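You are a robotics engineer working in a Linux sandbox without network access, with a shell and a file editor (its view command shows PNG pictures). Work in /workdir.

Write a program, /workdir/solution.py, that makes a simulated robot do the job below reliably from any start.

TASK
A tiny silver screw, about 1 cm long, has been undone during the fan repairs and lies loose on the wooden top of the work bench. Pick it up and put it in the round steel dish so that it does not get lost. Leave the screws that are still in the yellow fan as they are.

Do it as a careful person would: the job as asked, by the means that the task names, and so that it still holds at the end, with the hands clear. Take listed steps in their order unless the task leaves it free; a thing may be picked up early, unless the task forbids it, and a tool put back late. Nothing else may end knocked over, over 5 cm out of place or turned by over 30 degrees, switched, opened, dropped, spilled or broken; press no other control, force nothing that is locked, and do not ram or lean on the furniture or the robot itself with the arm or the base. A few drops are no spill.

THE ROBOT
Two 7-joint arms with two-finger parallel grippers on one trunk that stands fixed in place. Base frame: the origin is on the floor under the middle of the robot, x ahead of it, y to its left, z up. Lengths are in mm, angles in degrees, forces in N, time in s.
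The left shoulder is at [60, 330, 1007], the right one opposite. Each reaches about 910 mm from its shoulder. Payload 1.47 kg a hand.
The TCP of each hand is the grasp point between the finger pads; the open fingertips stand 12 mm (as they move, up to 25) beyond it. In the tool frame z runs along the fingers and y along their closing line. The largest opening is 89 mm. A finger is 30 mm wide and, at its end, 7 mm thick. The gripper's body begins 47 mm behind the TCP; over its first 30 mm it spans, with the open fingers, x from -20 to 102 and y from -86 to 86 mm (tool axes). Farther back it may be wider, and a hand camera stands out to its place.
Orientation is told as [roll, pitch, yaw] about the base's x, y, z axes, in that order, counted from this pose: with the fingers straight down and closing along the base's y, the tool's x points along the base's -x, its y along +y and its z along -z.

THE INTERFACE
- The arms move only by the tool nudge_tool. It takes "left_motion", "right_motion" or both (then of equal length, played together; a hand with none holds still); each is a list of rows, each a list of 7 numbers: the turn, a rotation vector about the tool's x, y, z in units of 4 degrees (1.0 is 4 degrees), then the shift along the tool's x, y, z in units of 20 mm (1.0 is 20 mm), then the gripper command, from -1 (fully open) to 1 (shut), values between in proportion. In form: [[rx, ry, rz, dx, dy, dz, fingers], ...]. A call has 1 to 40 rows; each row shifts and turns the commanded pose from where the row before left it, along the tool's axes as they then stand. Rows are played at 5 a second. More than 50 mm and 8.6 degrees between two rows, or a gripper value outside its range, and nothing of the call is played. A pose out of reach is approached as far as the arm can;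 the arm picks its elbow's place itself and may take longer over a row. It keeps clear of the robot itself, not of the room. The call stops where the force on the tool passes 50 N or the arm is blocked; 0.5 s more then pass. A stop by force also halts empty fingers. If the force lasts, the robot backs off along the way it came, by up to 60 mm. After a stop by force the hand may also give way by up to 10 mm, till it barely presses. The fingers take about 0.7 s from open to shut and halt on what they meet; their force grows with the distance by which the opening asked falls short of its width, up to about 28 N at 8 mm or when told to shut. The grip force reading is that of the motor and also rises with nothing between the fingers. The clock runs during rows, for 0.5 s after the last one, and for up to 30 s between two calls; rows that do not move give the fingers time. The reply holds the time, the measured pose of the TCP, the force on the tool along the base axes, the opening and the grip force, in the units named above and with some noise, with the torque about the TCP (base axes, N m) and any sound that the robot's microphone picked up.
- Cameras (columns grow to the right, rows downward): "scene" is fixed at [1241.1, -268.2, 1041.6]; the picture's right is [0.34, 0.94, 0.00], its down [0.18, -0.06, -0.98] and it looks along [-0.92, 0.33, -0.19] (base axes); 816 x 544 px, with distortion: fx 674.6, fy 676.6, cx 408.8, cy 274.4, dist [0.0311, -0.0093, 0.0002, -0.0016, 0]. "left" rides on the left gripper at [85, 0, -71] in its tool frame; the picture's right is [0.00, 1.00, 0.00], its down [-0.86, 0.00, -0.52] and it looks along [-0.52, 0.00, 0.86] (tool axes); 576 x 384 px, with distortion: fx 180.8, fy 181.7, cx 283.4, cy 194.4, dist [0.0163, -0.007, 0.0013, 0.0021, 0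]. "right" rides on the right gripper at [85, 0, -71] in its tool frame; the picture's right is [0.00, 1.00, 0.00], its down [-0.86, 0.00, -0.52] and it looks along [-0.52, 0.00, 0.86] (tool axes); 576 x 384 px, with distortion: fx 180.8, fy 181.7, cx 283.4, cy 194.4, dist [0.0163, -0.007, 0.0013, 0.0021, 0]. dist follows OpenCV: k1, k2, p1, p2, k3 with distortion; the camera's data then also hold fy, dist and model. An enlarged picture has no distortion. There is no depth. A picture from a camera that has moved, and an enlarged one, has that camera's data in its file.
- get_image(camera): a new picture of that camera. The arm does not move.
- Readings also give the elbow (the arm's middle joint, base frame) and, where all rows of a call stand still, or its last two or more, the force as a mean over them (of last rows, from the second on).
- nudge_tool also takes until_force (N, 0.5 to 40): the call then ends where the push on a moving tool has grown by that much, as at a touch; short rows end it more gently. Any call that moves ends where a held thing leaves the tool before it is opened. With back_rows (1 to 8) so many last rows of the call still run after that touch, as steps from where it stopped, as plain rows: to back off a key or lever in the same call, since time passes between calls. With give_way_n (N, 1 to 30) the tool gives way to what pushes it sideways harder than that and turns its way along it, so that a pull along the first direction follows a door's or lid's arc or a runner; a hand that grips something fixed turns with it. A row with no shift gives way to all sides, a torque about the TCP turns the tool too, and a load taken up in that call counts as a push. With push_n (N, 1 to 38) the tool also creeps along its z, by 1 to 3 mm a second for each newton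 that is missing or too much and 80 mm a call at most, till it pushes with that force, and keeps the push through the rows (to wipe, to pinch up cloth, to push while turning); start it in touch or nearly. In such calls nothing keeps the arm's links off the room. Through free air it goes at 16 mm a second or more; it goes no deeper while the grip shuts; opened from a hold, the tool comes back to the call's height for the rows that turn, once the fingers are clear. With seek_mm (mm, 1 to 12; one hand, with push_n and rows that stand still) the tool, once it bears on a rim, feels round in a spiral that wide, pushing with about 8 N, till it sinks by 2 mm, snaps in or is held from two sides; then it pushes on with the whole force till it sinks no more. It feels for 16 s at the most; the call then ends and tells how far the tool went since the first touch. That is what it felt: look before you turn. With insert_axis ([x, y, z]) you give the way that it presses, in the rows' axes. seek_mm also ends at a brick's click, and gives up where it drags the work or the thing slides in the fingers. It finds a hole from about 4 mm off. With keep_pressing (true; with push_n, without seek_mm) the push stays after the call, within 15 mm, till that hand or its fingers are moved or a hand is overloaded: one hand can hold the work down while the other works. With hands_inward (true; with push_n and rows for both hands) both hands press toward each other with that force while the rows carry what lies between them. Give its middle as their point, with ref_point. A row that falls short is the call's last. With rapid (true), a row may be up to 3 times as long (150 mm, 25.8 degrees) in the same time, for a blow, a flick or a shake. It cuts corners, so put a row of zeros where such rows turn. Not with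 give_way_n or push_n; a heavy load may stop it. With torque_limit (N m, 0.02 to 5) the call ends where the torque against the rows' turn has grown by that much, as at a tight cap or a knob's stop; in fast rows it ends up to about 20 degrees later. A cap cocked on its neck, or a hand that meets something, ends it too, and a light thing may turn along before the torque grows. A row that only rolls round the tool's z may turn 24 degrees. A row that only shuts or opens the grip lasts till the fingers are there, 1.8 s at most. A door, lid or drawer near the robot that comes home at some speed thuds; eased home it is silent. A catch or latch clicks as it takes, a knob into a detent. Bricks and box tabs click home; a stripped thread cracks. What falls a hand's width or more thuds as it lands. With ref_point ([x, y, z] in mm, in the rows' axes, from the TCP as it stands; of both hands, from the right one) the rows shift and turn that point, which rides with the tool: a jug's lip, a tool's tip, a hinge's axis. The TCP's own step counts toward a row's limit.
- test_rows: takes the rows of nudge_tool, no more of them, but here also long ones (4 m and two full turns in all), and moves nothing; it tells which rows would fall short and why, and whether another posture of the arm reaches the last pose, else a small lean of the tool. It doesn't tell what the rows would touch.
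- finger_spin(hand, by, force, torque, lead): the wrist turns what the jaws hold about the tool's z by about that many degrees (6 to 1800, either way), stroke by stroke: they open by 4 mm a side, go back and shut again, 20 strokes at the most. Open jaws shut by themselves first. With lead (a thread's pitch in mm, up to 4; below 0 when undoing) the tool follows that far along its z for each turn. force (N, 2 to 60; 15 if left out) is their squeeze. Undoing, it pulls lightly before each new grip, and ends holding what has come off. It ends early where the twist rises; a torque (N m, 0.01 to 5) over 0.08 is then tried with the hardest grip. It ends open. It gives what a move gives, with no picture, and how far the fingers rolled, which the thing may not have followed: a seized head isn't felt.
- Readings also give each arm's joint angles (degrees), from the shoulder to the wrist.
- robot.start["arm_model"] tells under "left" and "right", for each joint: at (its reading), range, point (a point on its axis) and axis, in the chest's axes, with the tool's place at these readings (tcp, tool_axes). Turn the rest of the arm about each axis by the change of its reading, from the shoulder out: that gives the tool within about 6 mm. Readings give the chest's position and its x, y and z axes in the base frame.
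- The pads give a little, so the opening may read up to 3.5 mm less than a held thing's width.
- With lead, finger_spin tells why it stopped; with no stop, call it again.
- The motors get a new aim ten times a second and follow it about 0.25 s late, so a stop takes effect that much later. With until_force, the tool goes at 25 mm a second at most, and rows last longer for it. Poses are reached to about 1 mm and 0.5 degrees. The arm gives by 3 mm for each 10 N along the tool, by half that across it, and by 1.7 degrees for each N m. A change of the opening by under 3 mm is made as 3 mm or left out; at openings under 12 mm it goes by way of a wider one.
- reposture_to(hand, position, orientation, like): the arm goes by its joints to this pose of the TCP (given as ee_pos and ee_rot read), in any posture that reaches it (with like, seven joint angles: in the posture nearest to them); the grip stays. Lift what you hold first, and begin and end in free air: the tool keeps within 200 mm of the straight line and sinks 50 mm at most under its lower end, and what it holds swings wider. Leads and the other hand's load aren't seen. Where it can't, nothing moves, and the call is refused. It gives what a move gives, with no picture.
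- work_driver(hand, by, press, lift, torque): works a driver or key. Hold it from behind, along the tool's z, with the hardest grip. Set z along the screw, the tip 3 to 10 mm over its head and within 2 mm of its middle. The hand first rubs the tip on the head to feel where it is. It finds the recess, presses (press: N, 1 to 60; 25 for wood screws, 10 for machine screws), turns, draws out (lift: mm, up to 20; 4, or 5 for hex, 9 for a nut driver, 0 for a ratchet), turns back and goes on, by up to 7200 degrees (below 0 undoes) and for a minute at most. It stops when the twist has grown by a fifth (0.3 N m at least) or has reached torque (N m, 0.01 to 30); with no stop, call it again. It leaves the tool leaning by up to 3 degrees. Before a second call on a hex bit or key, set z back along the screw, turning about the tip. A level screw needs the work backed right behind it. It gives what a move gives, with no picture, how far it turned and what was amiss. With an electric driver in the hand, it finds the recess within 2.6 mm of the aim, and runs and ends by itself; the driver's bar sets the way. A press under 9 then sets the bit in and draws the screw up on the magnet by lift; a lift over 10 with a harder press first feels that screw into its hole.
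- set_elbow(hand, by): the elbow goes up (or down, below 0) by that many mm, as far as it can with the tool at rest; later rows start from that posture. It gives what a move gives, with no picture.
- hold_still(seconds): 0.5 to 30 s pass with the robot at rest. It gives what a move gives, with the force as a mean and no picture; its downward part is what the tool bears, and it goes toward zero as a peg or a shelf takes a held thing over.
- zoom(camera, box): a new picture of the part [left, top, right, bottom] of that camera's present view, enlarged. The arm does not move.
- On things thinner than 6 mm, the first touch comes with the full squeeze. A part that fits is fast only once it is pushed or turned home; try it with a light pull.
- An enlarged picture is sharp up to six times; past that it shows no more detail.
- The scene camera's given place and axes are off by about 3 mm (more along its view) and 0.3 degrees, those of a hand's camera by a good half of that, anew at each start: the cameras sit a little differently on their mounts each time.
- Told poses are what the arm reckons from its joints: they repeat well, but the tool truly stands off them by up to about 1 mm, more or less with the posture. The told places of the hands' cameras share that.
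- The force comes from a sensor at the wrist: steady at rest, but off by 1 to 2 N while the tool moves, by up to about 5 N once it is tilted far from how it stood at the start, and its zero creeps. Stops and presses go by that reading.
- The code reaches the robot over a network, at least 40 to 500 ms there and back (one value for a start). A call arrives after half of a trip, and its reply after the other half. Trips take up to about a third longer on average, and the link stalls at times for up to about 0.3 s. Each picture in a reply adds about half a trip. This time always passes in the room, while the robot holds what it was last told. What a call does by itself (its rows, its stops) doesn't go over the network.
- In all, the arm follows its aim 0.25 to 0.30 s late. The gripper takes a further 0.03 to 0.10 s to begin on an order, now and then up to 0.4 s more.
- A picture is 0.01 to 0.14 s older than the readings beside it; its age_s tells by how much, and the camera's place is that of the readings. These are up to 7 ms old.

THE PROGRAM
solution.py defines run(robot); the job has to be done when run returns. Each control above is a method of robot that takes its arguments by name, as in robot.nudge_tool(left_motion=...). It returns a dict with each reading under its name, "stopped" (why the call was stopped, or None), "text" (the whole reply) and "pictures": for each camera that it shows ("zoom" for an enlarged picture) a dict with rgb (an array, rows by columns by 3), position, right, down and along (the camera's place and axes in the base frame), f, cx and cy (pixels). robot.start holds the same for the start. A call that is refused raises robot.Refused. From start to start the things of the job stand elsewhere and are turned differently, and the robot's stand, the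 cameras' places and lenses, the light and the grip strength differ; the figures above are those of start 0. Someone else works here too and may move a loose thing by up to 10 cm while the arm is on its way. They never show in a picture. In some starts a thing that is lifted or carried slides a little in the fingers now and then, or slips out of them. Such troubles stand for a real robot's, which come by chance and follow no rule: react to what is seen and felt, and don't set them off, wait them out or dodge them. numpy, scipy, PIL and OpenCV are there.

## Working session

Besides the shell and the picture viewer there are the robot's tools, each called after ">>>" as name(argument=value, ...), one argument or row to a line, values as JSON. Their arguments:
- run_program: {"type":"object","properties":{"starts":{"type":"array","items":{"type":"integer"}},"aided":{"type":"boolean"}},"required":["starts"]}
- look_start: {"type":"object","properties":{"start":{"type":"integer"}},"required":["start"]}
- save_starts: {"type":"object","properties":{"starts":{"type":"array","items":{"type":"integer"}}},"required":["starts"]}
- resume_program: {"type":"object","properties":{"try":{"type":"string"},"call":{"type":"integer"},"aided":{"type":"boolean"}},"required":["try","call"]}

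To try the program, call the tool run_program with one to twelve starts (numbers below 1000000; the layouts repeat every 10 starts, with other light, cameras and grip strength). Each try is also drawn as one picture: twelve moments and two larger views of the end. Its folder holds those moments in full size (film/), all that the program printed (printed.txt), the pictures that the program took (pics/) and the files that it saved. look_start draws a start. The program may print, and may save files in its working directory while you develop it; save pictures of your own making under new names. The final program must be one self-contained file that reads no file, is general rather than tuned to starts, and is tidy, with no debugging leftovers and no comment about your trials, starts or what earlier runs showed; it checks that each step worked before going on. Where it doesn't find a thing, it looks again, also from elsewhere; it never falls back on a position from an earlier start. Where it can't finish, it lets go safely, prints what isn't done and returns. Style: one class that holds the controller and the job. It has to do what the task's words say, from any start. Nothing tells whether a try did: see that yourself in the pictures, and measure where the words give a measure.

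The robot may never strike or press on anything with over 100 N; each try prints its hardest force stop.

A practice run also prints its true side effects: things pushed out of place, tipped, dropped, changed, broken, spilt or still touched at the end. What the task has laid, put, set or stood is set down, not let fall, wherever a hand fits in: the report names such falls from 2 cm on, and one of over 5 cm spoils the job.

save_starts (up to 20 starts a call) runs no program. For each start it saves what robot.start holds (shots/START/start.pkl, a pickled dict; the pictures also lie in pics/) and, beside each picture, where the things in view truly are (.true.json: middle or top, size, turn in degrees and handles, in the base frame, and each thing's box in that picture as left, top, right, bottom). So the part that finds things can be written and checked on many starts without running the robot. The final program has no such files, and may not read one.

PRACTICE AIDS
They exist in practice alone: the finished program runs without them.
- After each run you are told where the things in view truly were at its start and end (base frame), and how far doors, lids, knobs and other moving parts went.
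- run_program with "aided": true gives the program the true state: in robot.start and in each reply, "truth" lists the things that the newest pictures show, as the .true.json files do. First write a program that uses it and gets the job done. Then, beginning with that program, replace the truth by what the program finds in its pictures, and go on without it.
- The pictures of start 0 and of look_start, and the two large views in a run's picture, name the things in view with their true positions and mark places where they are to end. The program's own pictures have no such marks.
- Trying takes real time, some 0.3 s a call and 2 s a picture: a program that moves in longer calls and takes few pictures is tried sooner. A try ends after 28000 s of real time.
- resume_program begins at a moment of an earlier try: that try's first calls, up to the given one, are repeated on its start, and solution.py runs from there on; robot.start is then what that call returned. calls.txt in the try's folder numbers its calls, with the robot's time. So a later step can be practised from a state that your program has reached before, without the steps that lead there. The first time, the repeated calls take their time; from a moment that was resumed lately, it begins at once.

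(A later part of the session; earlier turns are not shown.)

View /workdir/m2.png

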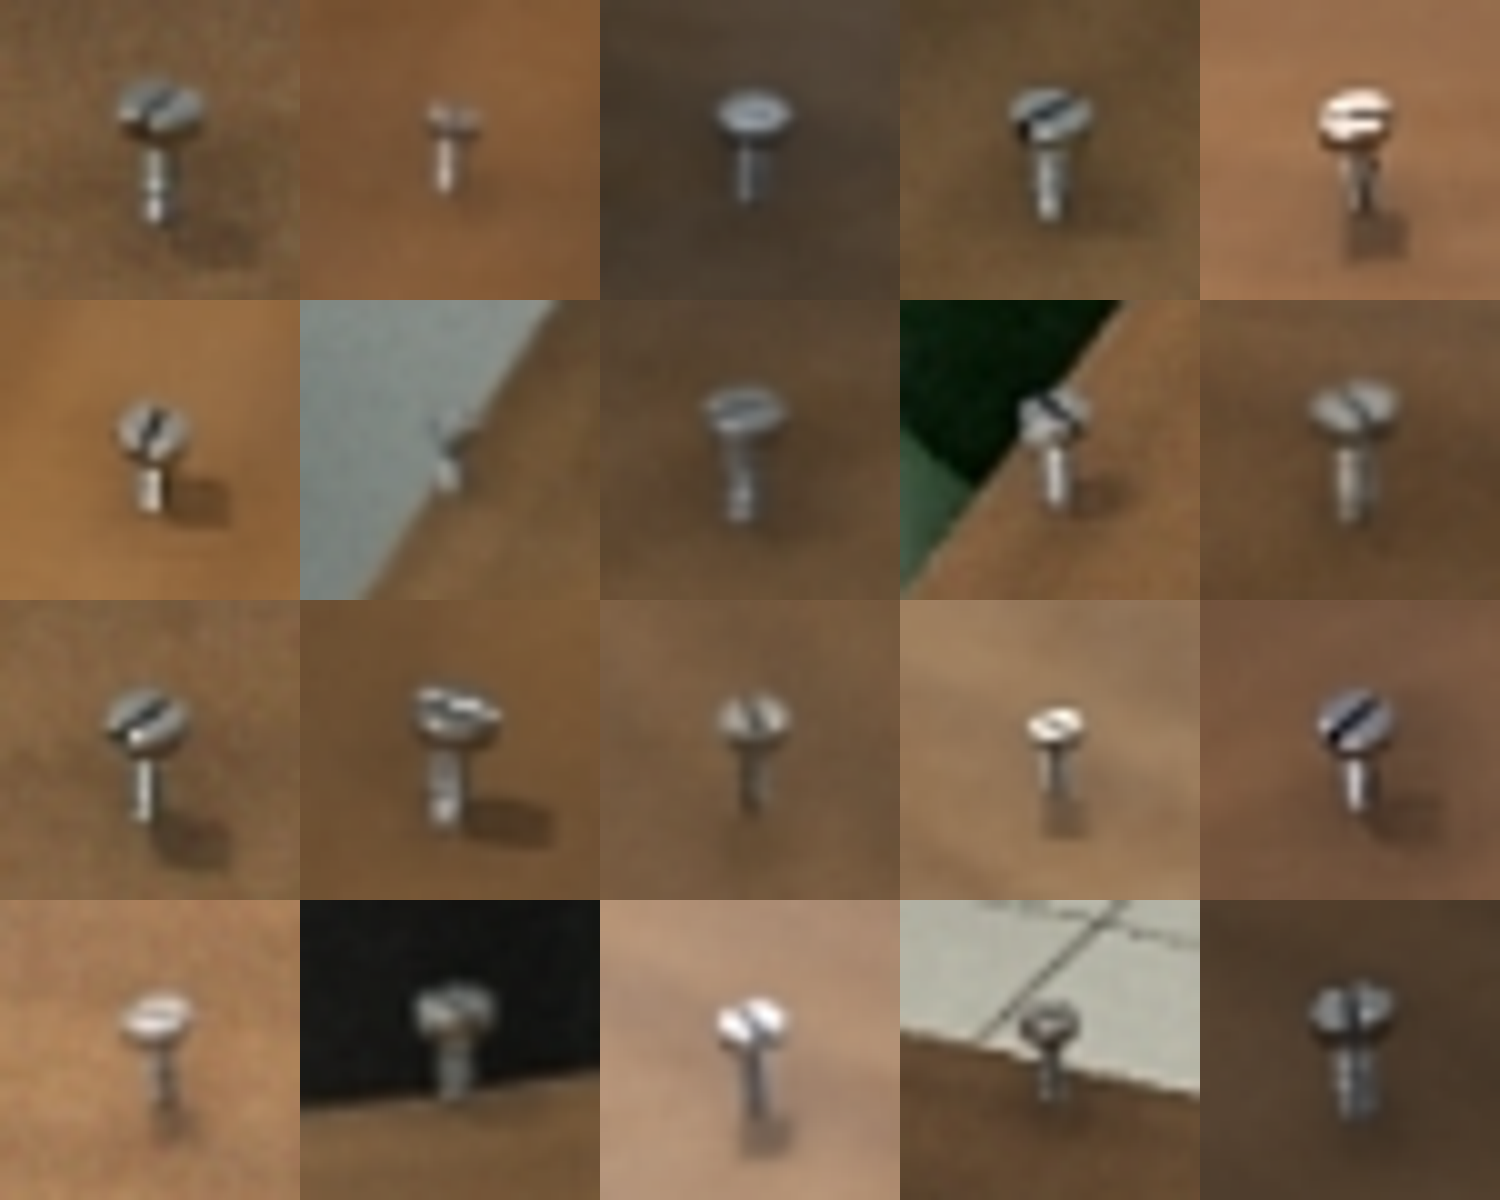

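View /workdir/m3.png

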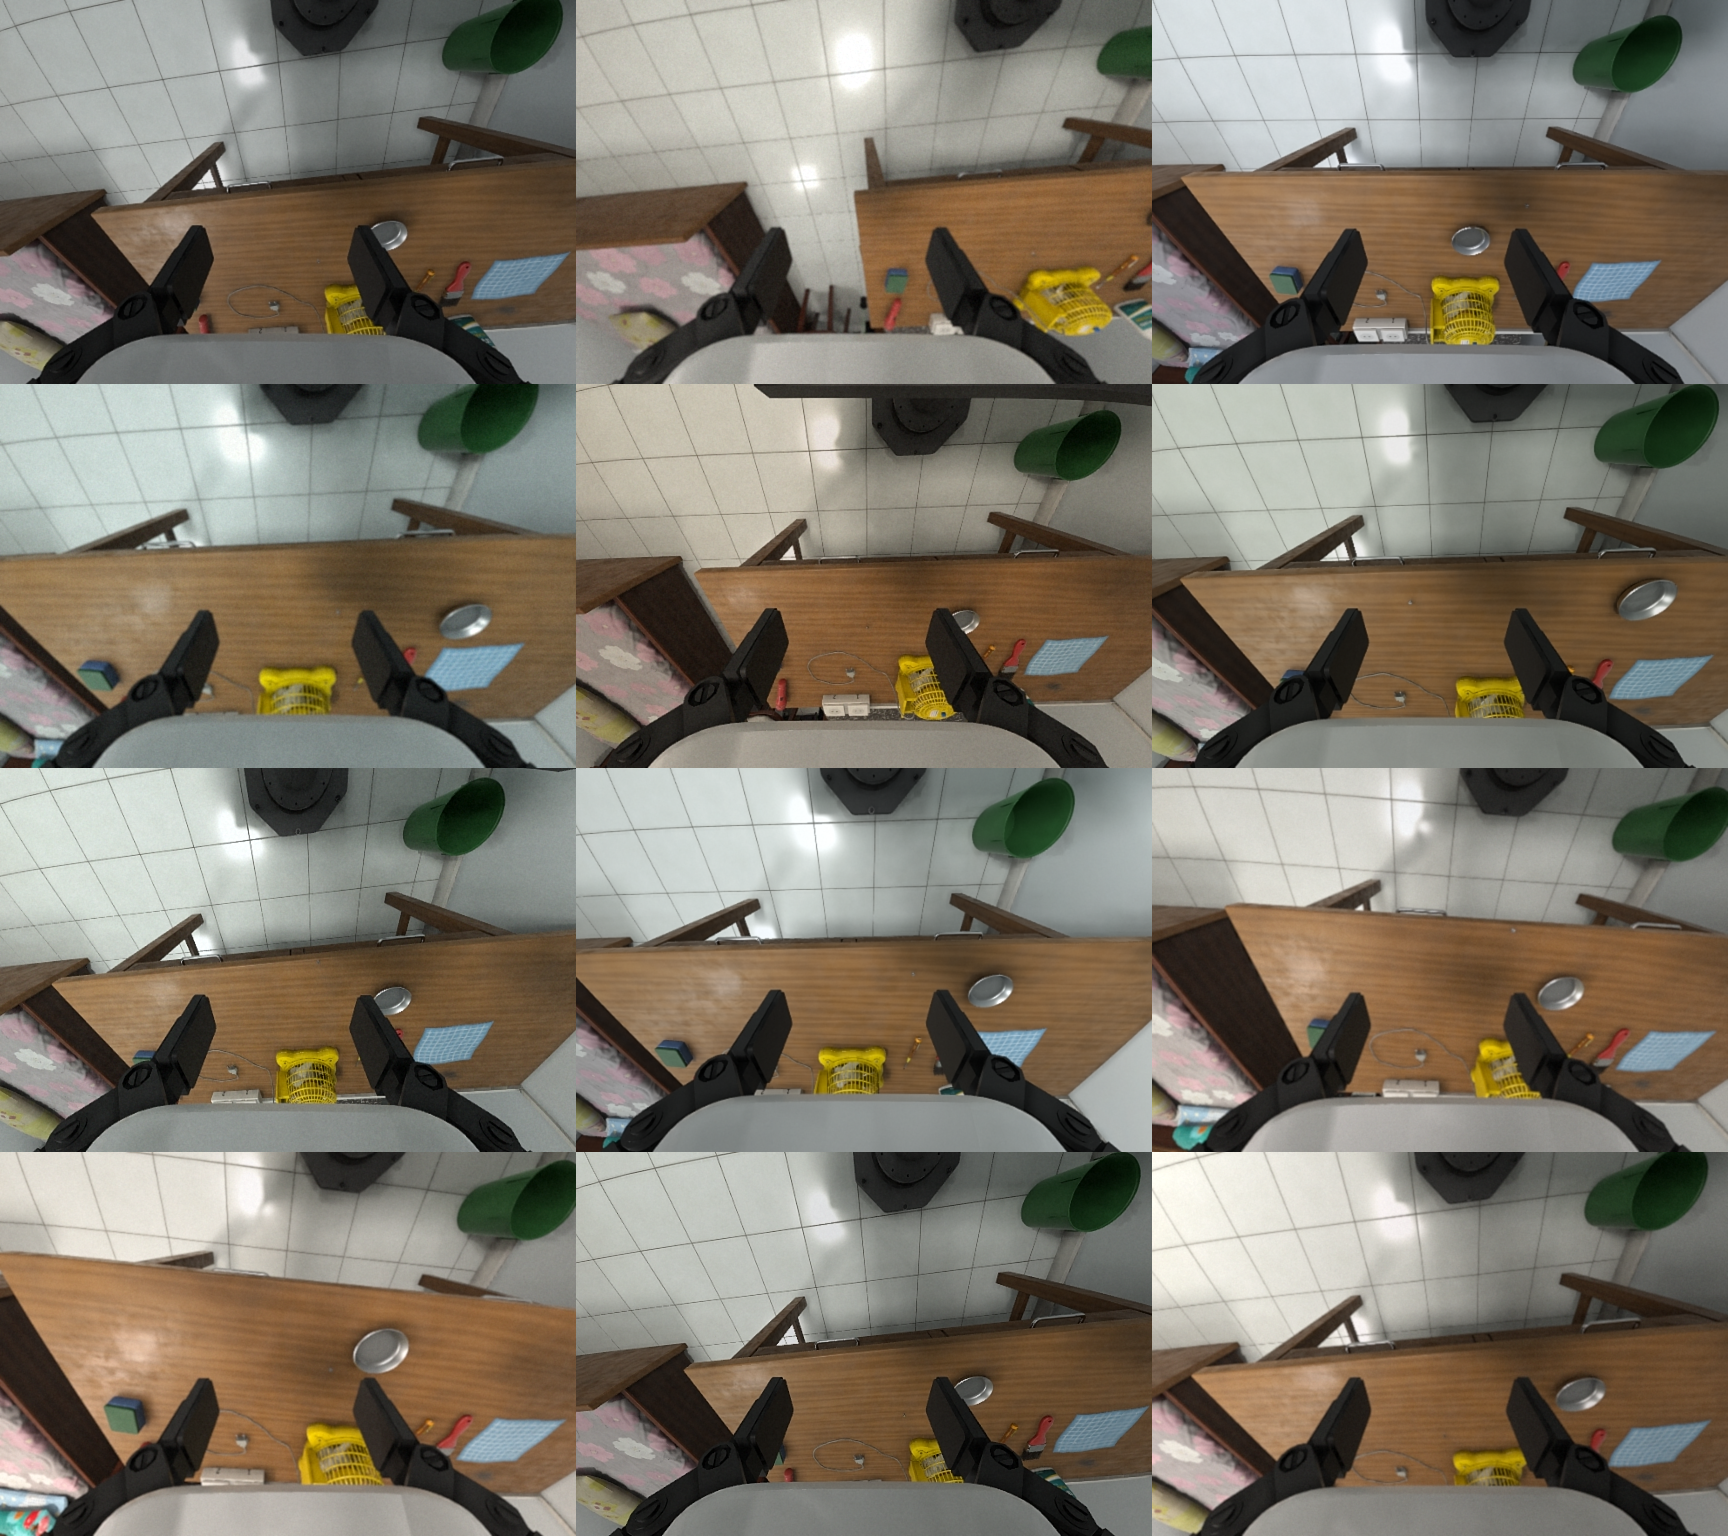

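```bash
mkdir -p /workdir/dev; cd /workdir; cat > dev/lib.py <<'EOF'
import numpy as np, cv2, pickle
from scipy.spatial.transform import Rotation as Rot
R0=np.diag([-1.,1.,-1.])
def orient(yaw=0,lean=0):
    return Rot.from_euler('ZY',[yaw,-lean],degrees=True).as_matrix()@R0
def project(pic,P):
    d=np.asarray(P,float)-pic['position']
    z=d@pic['along']; x=d@pic['right']/z; y=d@pic['down']/z
    k=pic.get('dist')
    if k is not None:
        r2=x*x+y*y; g=1+k[0]*r2+k[1]*r2*r2+k[4]*r2**3
        x,y=x*g+2*k[2]*x*y+k[3]*(r2+2*x*x), y*g+k[2]*(r2+2*y*y)+2*k[3]*x*y
    return np.stack([pic['f']*x+pic['cx'],pic.get('fy',pic['f'])*y+pic['cy']],-1)
class Dev:
    def __init__(s,robot):
        s.r=robot; s.last=robot.start; s.grip={'left':-1,'right':-1}; s.log=[]
    def pose(s,h):
        return np.array(s.last[h+'_ee_pos']),Rot.from_euler('xyz',s.last[h+'_ee_rot'],degrees=True).as_matrix()@R0
    def rows(s,h,p1,R1,step=30,n=None):
        p0,Ra=s.pose(h)
        w=Rot.from_matrix(Ra.T@R1).as_rotvec()
        d=np.asarray(p1,float)-p0
        n=n or max(1,int(np.ceil(max(np.linalg.norm(d)/step,np.degrees(np.linalg.norm(w))/6))))
        out=[]
        for i in range(n):
            Ri=Ra@Rot.from_rotvec(w*i/n).as_matrix()
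            out.append([*(np.degrees(w)/n/4),*(Ri.T@d/n/20),s.grip[h]])
        return [[float(v) for v in r] for r in out]
    def move(s,h,p1,R1,step=30,still=1,**kw):
        rows=s.rows(h,p1,R1,step)+[[0]*6+[s.grip[h]]]*still
        s.last=s.r.nudge_tool(**{h+'_motion':rows},**kw)
        s.show(h,'move to %s'%np.round(p1,1))
        return s.last
    def jaws(s,h,w,n=2):
        s.grip[h]=float(np.clip(1-2*w/89,-1,1))
        s.last=s.r.nudge_tool(**{h+'_motion':[[0]*6+[s.grip[h]]]*n})
        s.show(h,'jaws %s'%w)
    def show(s,h,t):
        l=s.last
        print(t,'| t',l['time'],l[h+'_ee_pos'],l[h+'_ee_rot'],'F',l[h+'_force'],'w',l[h+'_grip_width'],l[h+'_grasp_force'],'stop',l['stopped'],list(l.get('pictures',{})))
    def img(s,cam,tag=''):
        r=s.r.get_image(camera=cam); p=r['pictures'][cam]; s.log.append((tag,cam,p,{k:v for k,v in r.items() if k!='pictures'})); return p
    def zoom(s,cam,box,tag=''):
        r=s.r.zoom(camera=cam,box=[int(b) for b in box]); p=r['pictures']['zoom']; s.log.append((tag,cam+'z',p,{k:v for k,v in r.items() if k!='pictures'})); return p
    def zoom_at(s,cam,pic,P,mag=6,tag=''):
        H,W=pic['rgb'].shape[:2]; u,v=project(pic,P); w,h=W/mag,H/mag
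        l=np.clip(u-w/2,0,W-w); t=np.clip(v-h/2,0,H-h)
        return s.zoom(cam,[l,t,l+w,t+h],tag)
    def save(s):
        pickle.dump(s.log,open('log.pkl','wb'))
def truth(r,name):
    t=r['truth']
    if isinstance(t,dict): t=t.get('things',t)
    for x in t:
        if name in x['name']: return x
EOF
cat > dev/e1.py <<'EOF'
def run(robot):
    d=Dev(robot); h='right'
    print(robot.start['truth'])
    S=np.array(truth(robot.start,'fan screw')['centre']); D=np.array(truth(robot.start,'dish')['centre'])
    sc=d.img('scene','start')
    z=d.zoom_at('scene',sc,S,6,'scene6'); print({k:(v if k!='rgb' else v.shape) for k,v in z.items()})
    print(d.log[-1][3]['text'])
    r=d.move(h,[560,-200,950],orient()); print(r['text'])
    p=d.img(h,'survey'); 
    z=d.zoom_at(h,p,S,3,'survey3'); print({k:(v if k!='rgb' else v.shape) for k,v in z.items()})
    z=d.zoom_at(h,p,S,6,'survey6')
    z=d.zoom(h,[0,0,576,384],'survey1'); print({k:(v if k!='rgb' else v.shape) for k,v in z.items()})
    z=d.zoom(h,[100,150,476,250],'survey wide'); print({k:(v if k!='rgb' else v.shape) for k,v in z.items()})
    z=d.zoom(h,[240,150,300,210],'survey sq'); print({k:(v if k!='rgb' else v.shape) for k,v in z.items()})
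    for lean in (0,10,20,30):
        t=robot.test_rows(right_motion=d.rows(h,[828,-109,790],orient(15,lean)))
        print(lean,{k:v for k,v in t.items() if k!='pictures'})
    for w in (89,60,30,20,12,0):
        d.jaws(h,w)
        d.move(h,[620,-250,800],orient())
        d.move(h,[620,-250,765],orient(),step=2,still=0,until_force=3)
        d.last=robot.hold_still(seconds=1); d.show(h,'hold')
        if w in (89,20,0):
            p=d.img(h,'touch%d'%w); d.zoom(h,[235,200,331,264],'touchz%d'%w)
            sc=d.img('scene'); d.zoom_at('scene',sc,[620,-250,775],6,'stouch%d'%w)
        d.move(h,[620,-250,800],orient())
    d.save()
EOF
cat dev/lib.py dev/e1.py > solution.py
```

```text
(no output)
```

>>> run_program(
  starts=[4],
  aided=true,
)

```text
start 4: the program ran to its end; ended at 56 s after 55 calls; force stops 0; side effects: none; picture: runs/002_start4/film.png
truly, at the start (base frame, mm): spare fan screw 1 middle [705.0, -257.0, 765.0], turned 105.0 degrees; screw dish middle [674.0, 20.0, 772.0], turned 100.0 degrees
truly, at the end (base frame, mm): spare fan screw 1 middle [705.0, -257.0, 765.0], turned 105.0 degrees; screw dish middle [674.0, 20.0, 772.0], turned 100.0 degrees; spares drawer middle [722.0, -338.0, 644.0], slid to 0.0 (shut 0.0, open 320.0); desk fan cord middle [933.0, -314.0, 784.0]; desk fan screw 1 middle [864.0, 38.0, 792.0], turned 2.0 degrees; desk fan motor cage middle [943.0, -44.0, 843.0], turned 2.0 degrees; desk fan impeller middle [943.0, -35.0, 797.0], turned to -0.0 degrees (shut 0.0, open 360.0); desk fan middle [943.0, -35.0, 776.0], turned 2.0 degrees; desk fan switch middle [936.0, -21.0, 905.0], slid to 0.0 (shut 0.0, open 12.0); sponge middle [861.0, -598.0, 776.0]
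truly, parts that move: spares drawer slides from 0 (shut) to 320 (open) mm: 0 at the start, 0 to 0 on the way, 0 at the end; desk fan switch slides from 0 (shut) to 12 (open) mm: 0 at the start, 0 to 0 on the way, 0 at the end; desk fan impeller turns from 0 (shut) to 360 (open) degrees: -0 at the start, -0 to -0 on the way, -0 at the end
2, 0.1, 0.6] w 30.0 0.1 stop stopped in row 10 (right hand): the force on the tool changed by as much as was asked; the commanded pose now lies on the row's line, as far along as the tool got []
hold | t 30.6 [620.0, -250.7, 785.0] [0.0, 0.0, 0.0] F [-0.3, 0.2, 0.2] w 30.0 0.2 stop None []
move to [ 620 -250  800] | t 31.6 [619.6, -249.5, 799.5] [0.0, 0.0, 0.0] F [-0.1, 0.2, 0.1] w 30.0 0.1 stop None []
jaws 20 | t 32.9 [619.6, -249.4, 799.6] [0.0, 0.0, 0.0] F [-0.2, 0.2, 0.0] w 20.0 0.0 stop None []
move to [ 620 -250  800] | t 34.0 [619.9, -250.6, 799.7] [0.0, 0.0, 0.0] F [-0.1, 0.2, 0.1] w 20.0 0.0 stop None []
move to [ 620 -250  765] | t 36.6 [620.2, -250.3, 785.2] [0.0, 0.0, 0.0] F [-0.1, 0.1, 0.7] w 20.0 0.0 stop stopped in row 10 (right hand): the force on the tool changed by as much as was asked; the commanded pose now lies on the row's line, as far along as the tool got []
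hold | t 38.2 [620.2, -250.3, 785.2] [0.0, 0.0, 0.0] F [-0.2, 0.4, 0.3] w 20.0 0.1 stop None []
move to [ 620 -250  800] | t 40.1 [619.9, -249.7, 800.2] [0.0, 0.0, 0.0] F [0.0, 0.0, 0.4] w 20.0 0.1 stop None []
jaws 12 | t 41.4 [619.9, -249.6, 800.1] [0.0, 0.0, 0.0] F [0.0, 0.0, 0.3] w 12.0 0.0 stop None []
move to [ 620 -250  800] | t 42.5 [620.3, -250.7, 799.9] [0.0, 0.0, 0.0] F [0.2, 0.1, 0.0] w 12.0 0.2 stop None []
move to [ 620 -250  765] | t 45.1 [620.4, -250.1, 785.1] [0.0, 0.0, 0.0] F [0.3, 0.2, 0.8] w 12.0 0.1 stop stopped in row 10 (right hand): the force on the tool changed by as much as was asked; the commanded pose now lies on the row's line, as far along as the tool got []
hold | t 46.7 [620.4, -250.1, 785.1] [0.0, 0.0, 0.0] F [0.0, 0.2, 0.6] w 12.0 0.0 stop None []
move to [ 620 -250  800] | t 47.8 [619.8, -250.4, 800.0] [0.0, 0.0, 0.1] F [-0.2, 0.1, 0.2] w 12.0 0.0 stop None []
jaws 0 | t 49.1 [619.8, -250.4, 800.0] [0.0, 0.0, 0.1] F [0.1, 0.2, 0.1] w 0.0 22.5 stop None []
move to [ 620 -250  800] | t 50.1 [619.8, -250.4, 800.0] [0.0, 0.0, 0.1] F [0.0, 0.1, 0.1] w 0.0 22.9 stop None []
move to [ 620 -250  765] | t 52.9 [620.3, -250.0, 784.2] [0.0, 0.0, 0.0] F [0.2, 0.3, 0.7] w 0.0 23.4 stop stopped in row 10 (right hand): the force on the tool changed by as much as was asked; the commanded pose now lies on the row's line, as far along as the tool got []
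hold | t 54.5 [620.3, -250.0, 784.2] [0.0, 0.0, 0.0] F [0.1, 0.0, 0.4] w 0.0 23.0 stop None []
move to [ 620 -250  800] | t 56.4 [619.8, -250.3, 800.4] [-0.1, 0.0, 0.1] F [0.1, 0.0, 0.2] w 0.0 23.1 stop None []
```

```bash
cd /workdir/runs/002_start4; ls . pics film; cat printed.txt | cut -c1-420
```

```text
.:
calls.txt
film
film.png
log.pkl
pics
printed.txt
solution.py

film:
00_0s.png
01_0s.png
02_6s.png
03_14s.png
04_21s.png
05_26s.png
06_32s.png
07_38s.png
08_39s.png
09_50s.png
10_55s.png
11_56s.png

pics:
000_left.json
000_left.png
000_right.json
000_right.png
000_scene.json
000_scene.png
001_scene.json
001_scene.png
002_zoom.json
002_zoom.png
004_right.json
004_right.png
005_zoom.json
005_zoom.png
006_zoom.json
006_zoom.png
007_zoom.json
007_zoom.png
008_zoom.json
008_zoom.png
009_zoom.json
009_zoom.png
020_right.json
020_right.png
021_zoom.json
021_zoom.png
022_scene.json
022_scene.png
023_zoom.json
023_zoom.png
043_right.json
043_right.png
044_zoom.json
044_zoom.png
045_scene.json
045_scene.png
046_zoom.json
046_zoom.png
059_right.json
059_right.png
060_zoom.json
060_zoom.png
061_scene.json
061_scene.png
062_zoom.json
062_zoom.png
[{'name': 'spare fan screw 1', 'centre': [705.0, -257.0, 765.0], 'size': [7.0, 7.0, 11.0], 'yaw': 105.0, 'tilt': 0, 'foot_top_z': [760.0, 771.0]}, {'name': 'screw dish', 'centre': [674.0, 20.0, 772.0], 'size': [100.0, 98.0, 24.0], 'yaw': 100.0, 'tilt': 0, 'foot_top_z': [760.0, 783.0]}]
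{'position': array([1261. ,   10.7, 1198. ]), 'right': array([-0.165 ,  0.9863,  0.    ]), 'down': array([ 0.3672,  0.0615, -0.9281]), 'along': array([-0.9154, -0.1532, -0.3723]), 'f': 4334.1, 'cx': 1459.8, 'cy': -828.6, 'age_s': 0.109, 'rgb': (542, 816, 3)}
5.99 times; it has an f, cx and cy of its own
move to [ 560 -200  950] | t 3.1 [560.3, -200.5, 950.5] [-0.1, 0.0, 0.0] F [-0.1, 0.0, 0.1] w 88.8 0.1 stop None []
time: 3.1
left_ee_pos: [376.8, 106.8, 1091.1]
left_ee_rot: [-0.1, 0.0, 0.1]
left_force: [0.0, -0.1, -0.1]
left_torque: [0.02, -0.01, -0.01]
left_grip_width: 88.8
left_grasp_force: 0.0
left_joint angles: [57.9, -18.7, -18.8, 114.4, -5.9, 83.3, -139.2]
left_elbow: [50.2, 379.1, 1301.0]
right_ee_pos: [560.3, -200.5, 950.5]
right_ee_rot: [-0.1, 0.0, 0.0]
right_force: [-0.1, 0.0, 0.1]
right_torque: [0.0, -0.04, 0.0]
right_grip_width: 88.8
right_grasp_force: 0.1
right_joint angles: [130.9, -27.3, -105.7, 106.4, -28.4, 68.3, -145.4]
right_elbow: [193.8, -408.0, 1261.0]
right joints allow a turn about the tool's z of: [330.0, -50.0]
chest position: [0.0, 0.0, 1007.1]
chest axes: [[1.0, 0.0001, 0.0], [-0.0001, 1.0, 0.0], [0.0, 0.0, 1.0]]
{'position': array([ 476., -200., 1022.]), 'right': array([-3.0e-04,  1.0e+00, -2.1e-03]), 'down': array([0.8554, 0.0014, 0.5179]), 'along': array([ 0.5179, -0.0016, -0.8554]), 'f': 543.8, 'cx': 382.5, 'cy': 92.2, 'age_s': 0.116, 'rgb': (384, 576, 3)}
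{'position': array([ 475.9, -200. , 1022. ]), 'right': array([-4.0e-04,  1.0e+00, -1.8e-03]), 'down': array([0.8556, 0.0013, 0.5177]), 'along': array([ 0.5177, -0.0013, -0.8556]), 'f': 170.7, 'cx': 287.1, 'cy': 196.5, 'age_s': 0.116, 'rgb': (384, 576, 3)}
{'position': array([ 475.9, -200. , 1022. ]), 'right': array([-4.0e-04,  1.0e+00, -1.8e-03]), 'down': array([0.8557, 0.0013, 0.5176]), 'along': array([ 0.5176, -0.0012, -0.8557]), 'f': 279.4, 'cx': 282.7, 'cy': 183.4, 'age_s': 0.115, 'rgb': (384, 576, 3)}
{'position': array([ 475.9, -200. , 1021.9]), 'right': array([-4.0e-04,  1.0e+00, -1.8e-03]), 'down': array([0.8557, 0.0013, 0.5175]), 'along': array([ 0.5175, -0.0013, -0.8557]), 'f': 1163.0, 'cx': 374.4, 'cy': 284.0, 'age_s': 0.115, 'rgb': (384, 576, 3)}
0 {'stopped': None, 'text': 'right hand would fall short: row 8, 9, 10, 11 (row 8: joint 1 at its end (1 is at the shoulder); short by 11.0 mm and 1.0 degrees; no clear posture reaches the last pose from here)', 'right hand would fall short': 'row 8, 9, 10, 11 (row 8: joint 1 at its end (1 is at the shoulder); short by 11.0 mm and 1.0 degrees; no clear posture reaches the last pose from here)', 'truth': [{'name': 'sp
10 {'stopped': None, 'text': 'right hand would fall short: row 10, 11 (row 10: joint 1 at its end (1 is at the shoulder); short by 27.0 mm and 1.0 degrees; no clear posture reaches the last pose from here; it does with the tool turned by [8.0, -29.0, 0.0] degrees about the base axes)', 'right hand would fall short': 'row 10, 11 (row 10: joint 1 at its end (1 is at the shoulder); short by 27.0 mm and 1.0 degrees; no c
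20 {'stopped': None, 'text': 'right hand would fall short: row 11 (row 11: joint 1 at its end (1 is at the shoulder); short by 8.0 mm and 1.0 degrees; another posture of the arm reaches the last pose)', 'right hand would fall short': 'row 11 (row 11: joint 1 at its end (1 is at the shoulder); short by 8.0 mm and 1.0 degrees; another posture of the arm reaches the last pose)', 'truth': [{'name': 'spare fan screw 1', '
30 {'stopped': None, 'text': 'every row is in reach', 'every row is in reach': '', 'truth': [{'name': 'spare fan screw 1', 'centre': [705.0, -257.0, 765.0], 'size': [7.0, 7.0, 11.0], 'yaw': 105.0, 'tilt': 0, 'foot_top_z': [760.0, 771.0]}, {'name': 'screw dish', 'centre': [674.0, 20.0, 772.0], 'size': [100.0, 98.0, 24.0], 'yaw': 100.0, 'tilt': 0, 'foot_top_z': [760.0, 783.0]}, {'name': 'spares drawer', 'centre': [722.
jaws 89 | t 5.9 [560.1, -200.6, 950.4] [0.0, 0.0, 0.0] F [-0.1, 0.3, 0.2] w 88.8 0.1 stop None []
move to [ 620 -250  800] | t 8.0 [620.5, -249.5, 799.1] [0.0, 0.1, 0.0] F [-0.2, 0.3, 0.1] w 88.8 0.1 stop None []
move to [ 620 -250  765] | t 11.8 [619.8, -249.6, 772.1] [0.0, 0.0, 0.0] F [-0.2, 0.3, 0.1] w 88.8 0.0 stop stopped in row 16 (right hand): the force on the tool changed by as much as was asked; the commanded pose now lies on the row's line, as far along as the tool got []
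hold | t 13.5 [619.9, -249.6, 772.2] [0.0, 0.0, 0.0] F [0.0, 0.2, 0.0] w 88.8 0.0 stop None []
move to [ 620 -250  800] | t 15.4 [619.9, -250.1, 799.9] [0.0, 0.0, 0.0] F [0.0, 0.1, 0.1] w 88.8 0.1 stop None []
jaws 60 | t 16.8 [619.9, -250.0, 799.8] [0.0, 0.0, 0.0] F [0.1, 0.1, 0.0] w 60.0 0.0 stop None []
move to [ 620 -250  800] | t 18.0 [619.9, -249.9, 799.8] [0.0, 0.0, 0.0] F [0.0, 0.1, 0.1] w 60.0 0.1 stop None []
move to [ 620 -250  765] | t 21.0 [620.7, -249.5, 781.1] [0.0, 0.0, 0.0] F [0.0, 0.1, 0.5] w 60.0 0.1 stop stopped in row 12 (right hand): the force on the tool changed by as much as was asked; the commanded pose now lies on the row's line, as far along as the tool got []
hold | t 22.6 [620.7, -249.6, 781.1] [0.0, 0.0, 0.0] F [-0.1, 0.1, 0.4] w 60.0 0.0 stop None []
move to [ 620 -250  800] | t 23.7 [619.9, -249.9, 799.8] [0.0, 0.0, 0.0] F [0.0, 0.1, 0.0] w 60.0 0.1 stop None []
jaws 30 | t 25.2 [619.9, -249.8, 799.7] [0.0, 0.0, 0.0] F [0.0, 0.1, 0.1] w 30.0 0.1 stop None []
move to [ 620 -250  800] | t 26.3 [619.9, -249.8, 799.7] [0.0, 0.0, 0.0] F [0.0, 0.2, 0.3] w 30.0 0.0 stop None []
move to [ 620 -250  765] | t 28.9 [619.9, -250.6, 785.0] [0.0, 0.0, 0.0] F [-0.2, 0.1, 0.6] w 30.0 0.1 stop stopped in row 10 (right hand): the force on the tool changed by as much as was asked; the commanded pose now lies on the row's line, as far along as the tool got []
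hold | t 30.6 [620.0, -250.7, 785.0] [0.0, 0.0, 0.0] F [-0.3, 0.2, 0.2] w 30.0 0.2 stop None []
move to [ 620 -250  800] | t 31.6 [619.6, -249.5, 799.5] [0.0, 0.0, 0.0] F [-0.1, 0.2, 0.1] w 30.0 0.1 stop None []
jaws 20 | t 32.9 [619.6, -249.4, 799.6] [0.0, 0.0, 0.0] F [-0.2, 0.2, 0.0] w 20.0 0.0 stop None []
move to [ 620 -250  800] | t 34.0 [619.9, -250.6, 799.7] [0.0, 0.0, 0.0] F [-0.1, 0.2, 0.1] w 20.0 0.0 stop None []
move to [ 620 -250  765] | t 36.6 [620.2, -250.3, 785.2] [0.0, 0.0, 0.0] F [-0.1, 0.1, 0.7] w 20.0 0.0 stop stopped in row 10 (right hand): the force on the tool changed by as much as was asked; the commanded pose now lies on the row's line, as far along as the tool got []
hold | t 38.2 [620.2, -250.3, 785.2] [0.0, 0.0, 0.0] F [-0.2, 0.4, 0.3] w 20.0 0.1 stop None []
move to [ 620 -250  800] | t 40.1 [619.9, -249.7, 800.2] [0.0, 0.0, 0.0] F [0.0, 0.0, 0.4] w 20.0 0.1 stop None []
jaws 12 | t 41.4 [619.9, -249.6, 800.1] [0.0, 0.0, 0.0] F [0.0, 0.0, 0.3] w 12.0 0.0 stop None []
move to [ 620 -250  800] | t 42.5 [620.3, -250.7, 799.9] [0.0, 0.0, 0.0] F [0.2, 0.1, 0.0] w 12.0 0.2 stop None []
move to [ 620 -250  765] | t 45.1 [620.4, -250.1, 785.1] [0.0, 0.0, 0.0] F [0.3, 0.2, 0.8] w 12.0 0.1 stop stopped in row 10 (right hand): the force on the tool changed by as much as was asked; the commanded pose now lies on the row's line, as far along as the tool got []
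hold | t 46.7 [620.4, -250.1, 785.1] [0.0, 0.0, 0.0] F [0.0, 0.2, 0.6] w 12.0 0.0 stop None []
move to [ 620 -250  800] | t 47.8 [619.8, -250.4, 800.0] [0.0, 0.0, 0.1] F [-0.2, 0.1, 0.2] w 12.0 0.0 stop None []
jaws 0 | t 49.1 [619.8, -250.4, 800.0] [0.0, 0.0, 0.1] F [0.1, 0.2, 0.1] w 0.0 22.5 stop None []
move to [ 620 -250  800] | t 50.1 [619.8, -250.4, 800.0] [0.0, 0.0, 0.1] F [0.0, 0.1, 0.1] w 0.0 22.9 stop None []
move to [ 620 -250  765] | t 52.9 [620.3, -250.0, 784.2] [0.0, 0.0, 0.0] F [0.2, 0.3, 0.7] w 0.0 23.4 stop stopped in row 10 (right hand): the force on the tool changed by as much as was asked; the commanded pose now lies on the row's line, as far along as the tool got []
hold | t 54.5 [620.3, -250.0, 784.2] [0.0, 0.0, 0.0] F [0.1, 0.0, 0.4] w 0.0 23.0 stop None []
move to [ 620 -250  800] | t 56.4 [619.8, -250.3, 800.4] [-0.1, 0.0, 0.1] F [0.1, 0.0, 0.2] w 0.0 23.1 stop None []
```

View /workdir/runs/002_start4/film.png

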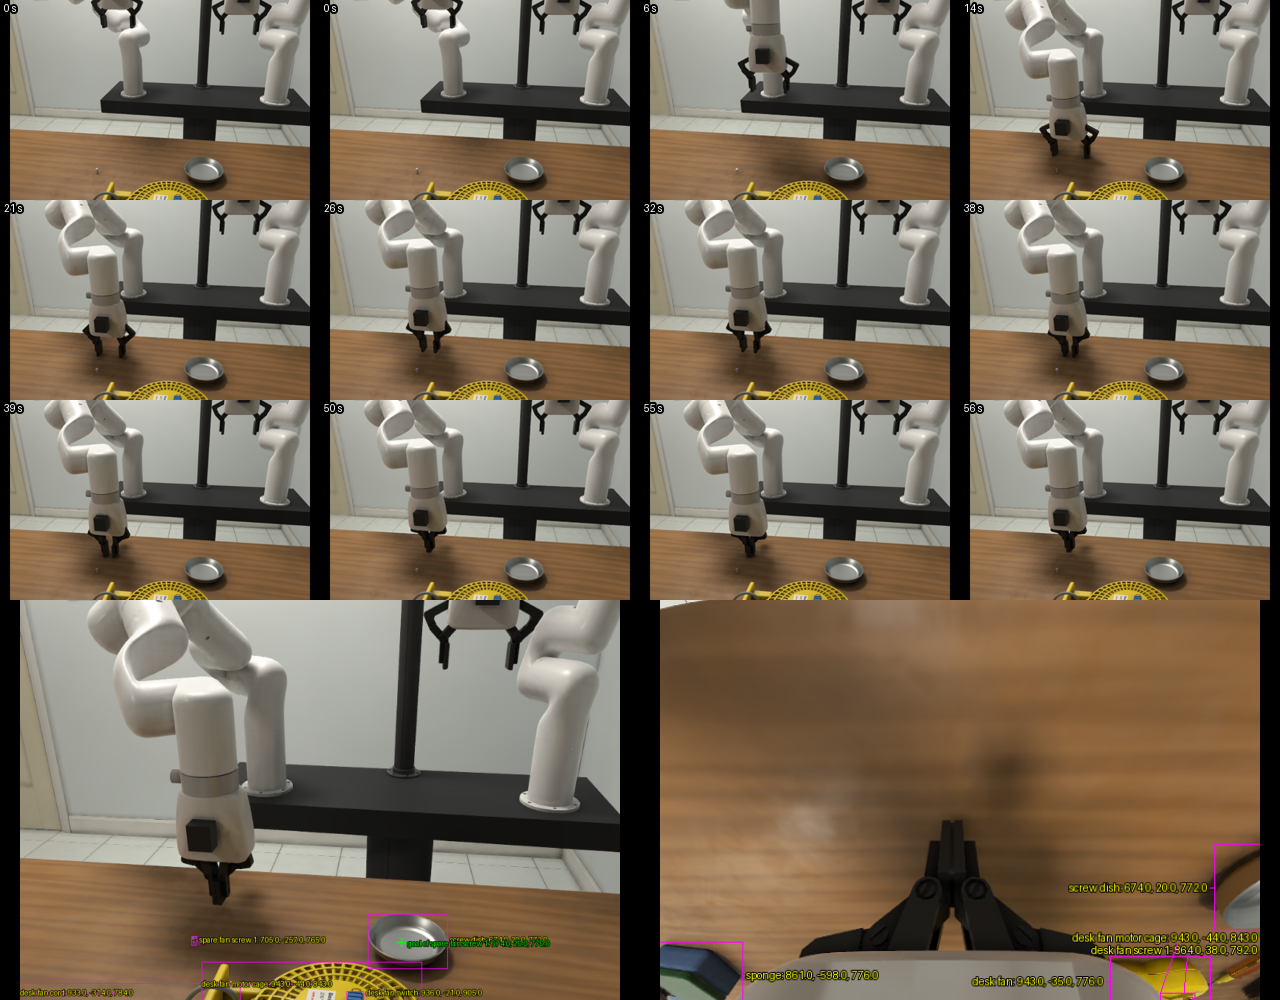

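```bash
cd /workdir; cat > dev/mont.py <<'EOF'
import sys
from PIL import Image, ImageDraw
def mont(files,out,cols=3,size=(576,384)):
    rows=(len(files)+cols-1)//cols
    W=Image.new('RGB',(cols*size[0],rows*size[1]))
    for k,f in enumerate(files):
        im=Image.open(f).convert('RGB'); s=min(size[0]/im.width,size[1]/im.height)
        im=im.resize((int(im.width*s),int(im.height*s)),Image.LANCZOS)
        ImageDraw.Draw(im).text((3,3),'/'.join(f.split('/')[-3:]),fill=(255,255,0))
        W.paste(im,((k%cols)*size[0],(k//cols)*size[1]))
    W.save(out)
if __name__=='__main__':
    cols=int(sys.argv[1]); mont(sys.argv[2:],'/workdir/m.png',cols,(576,384) if cols<=3 else (1728//cols,1152//cols))
EOF
cd runs/002_start4/pics; python3 /workdir/dev/mont.py 3 002_zoom.png 004_right.png 005_zoom.png 006_zoom.png 007_zoom.png 020_right.png 021_zoom.png 023_zoom.png 043_right.png 044_zoom.png 046_zoom.png 060_zoom.png; cat 005_zoom.json; echo; cat 006_zoom.json; cat ../calls.txt | head -20
```

```text
{"position": [476.0, -200.0, 1022.0], "right": [-0.0003, 1.0, -0.0021], "down": [0.8554, 0.0014, 0.5179], "along": [0.5179, -0.0016, -0.8554], "f": 543.8, "cx": 382.5, "cy": 92.2, "age_s": 0.116}
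{"position": [475.9, -200.1, 1022.0], "right": [-0.0002, 1.0, -0.0019], "down": [0.8555, 0.0012, 0.5179], "along": [0.5179, -0.0015, -0.8555], "f": 1085.2, "cx": 476.5, "cy": -8.1, "age_s": 0.116}1 0.1 s get_image
2 0.3 s zoom
3 3.1 s nudge_tool
4 3.2 s get_image
5 3.4 s zoom
6 3.6 s zoom
7 3.8 s zoom
8 4.0 s zoom
9 4.2 s zoom
10 4.4 s test_rows
11 4.5 s test_rows
12 4.7 s test_rows
13 4.8 s test_rows
14 5.9 s nudge_tool
15 8.0 s nudge_tool
16 11.8 s nudge_tool
17 13.5 s hold_still
18 13.6 s get_image
19 13.8 s zoom
20 14.0 s get_image
```

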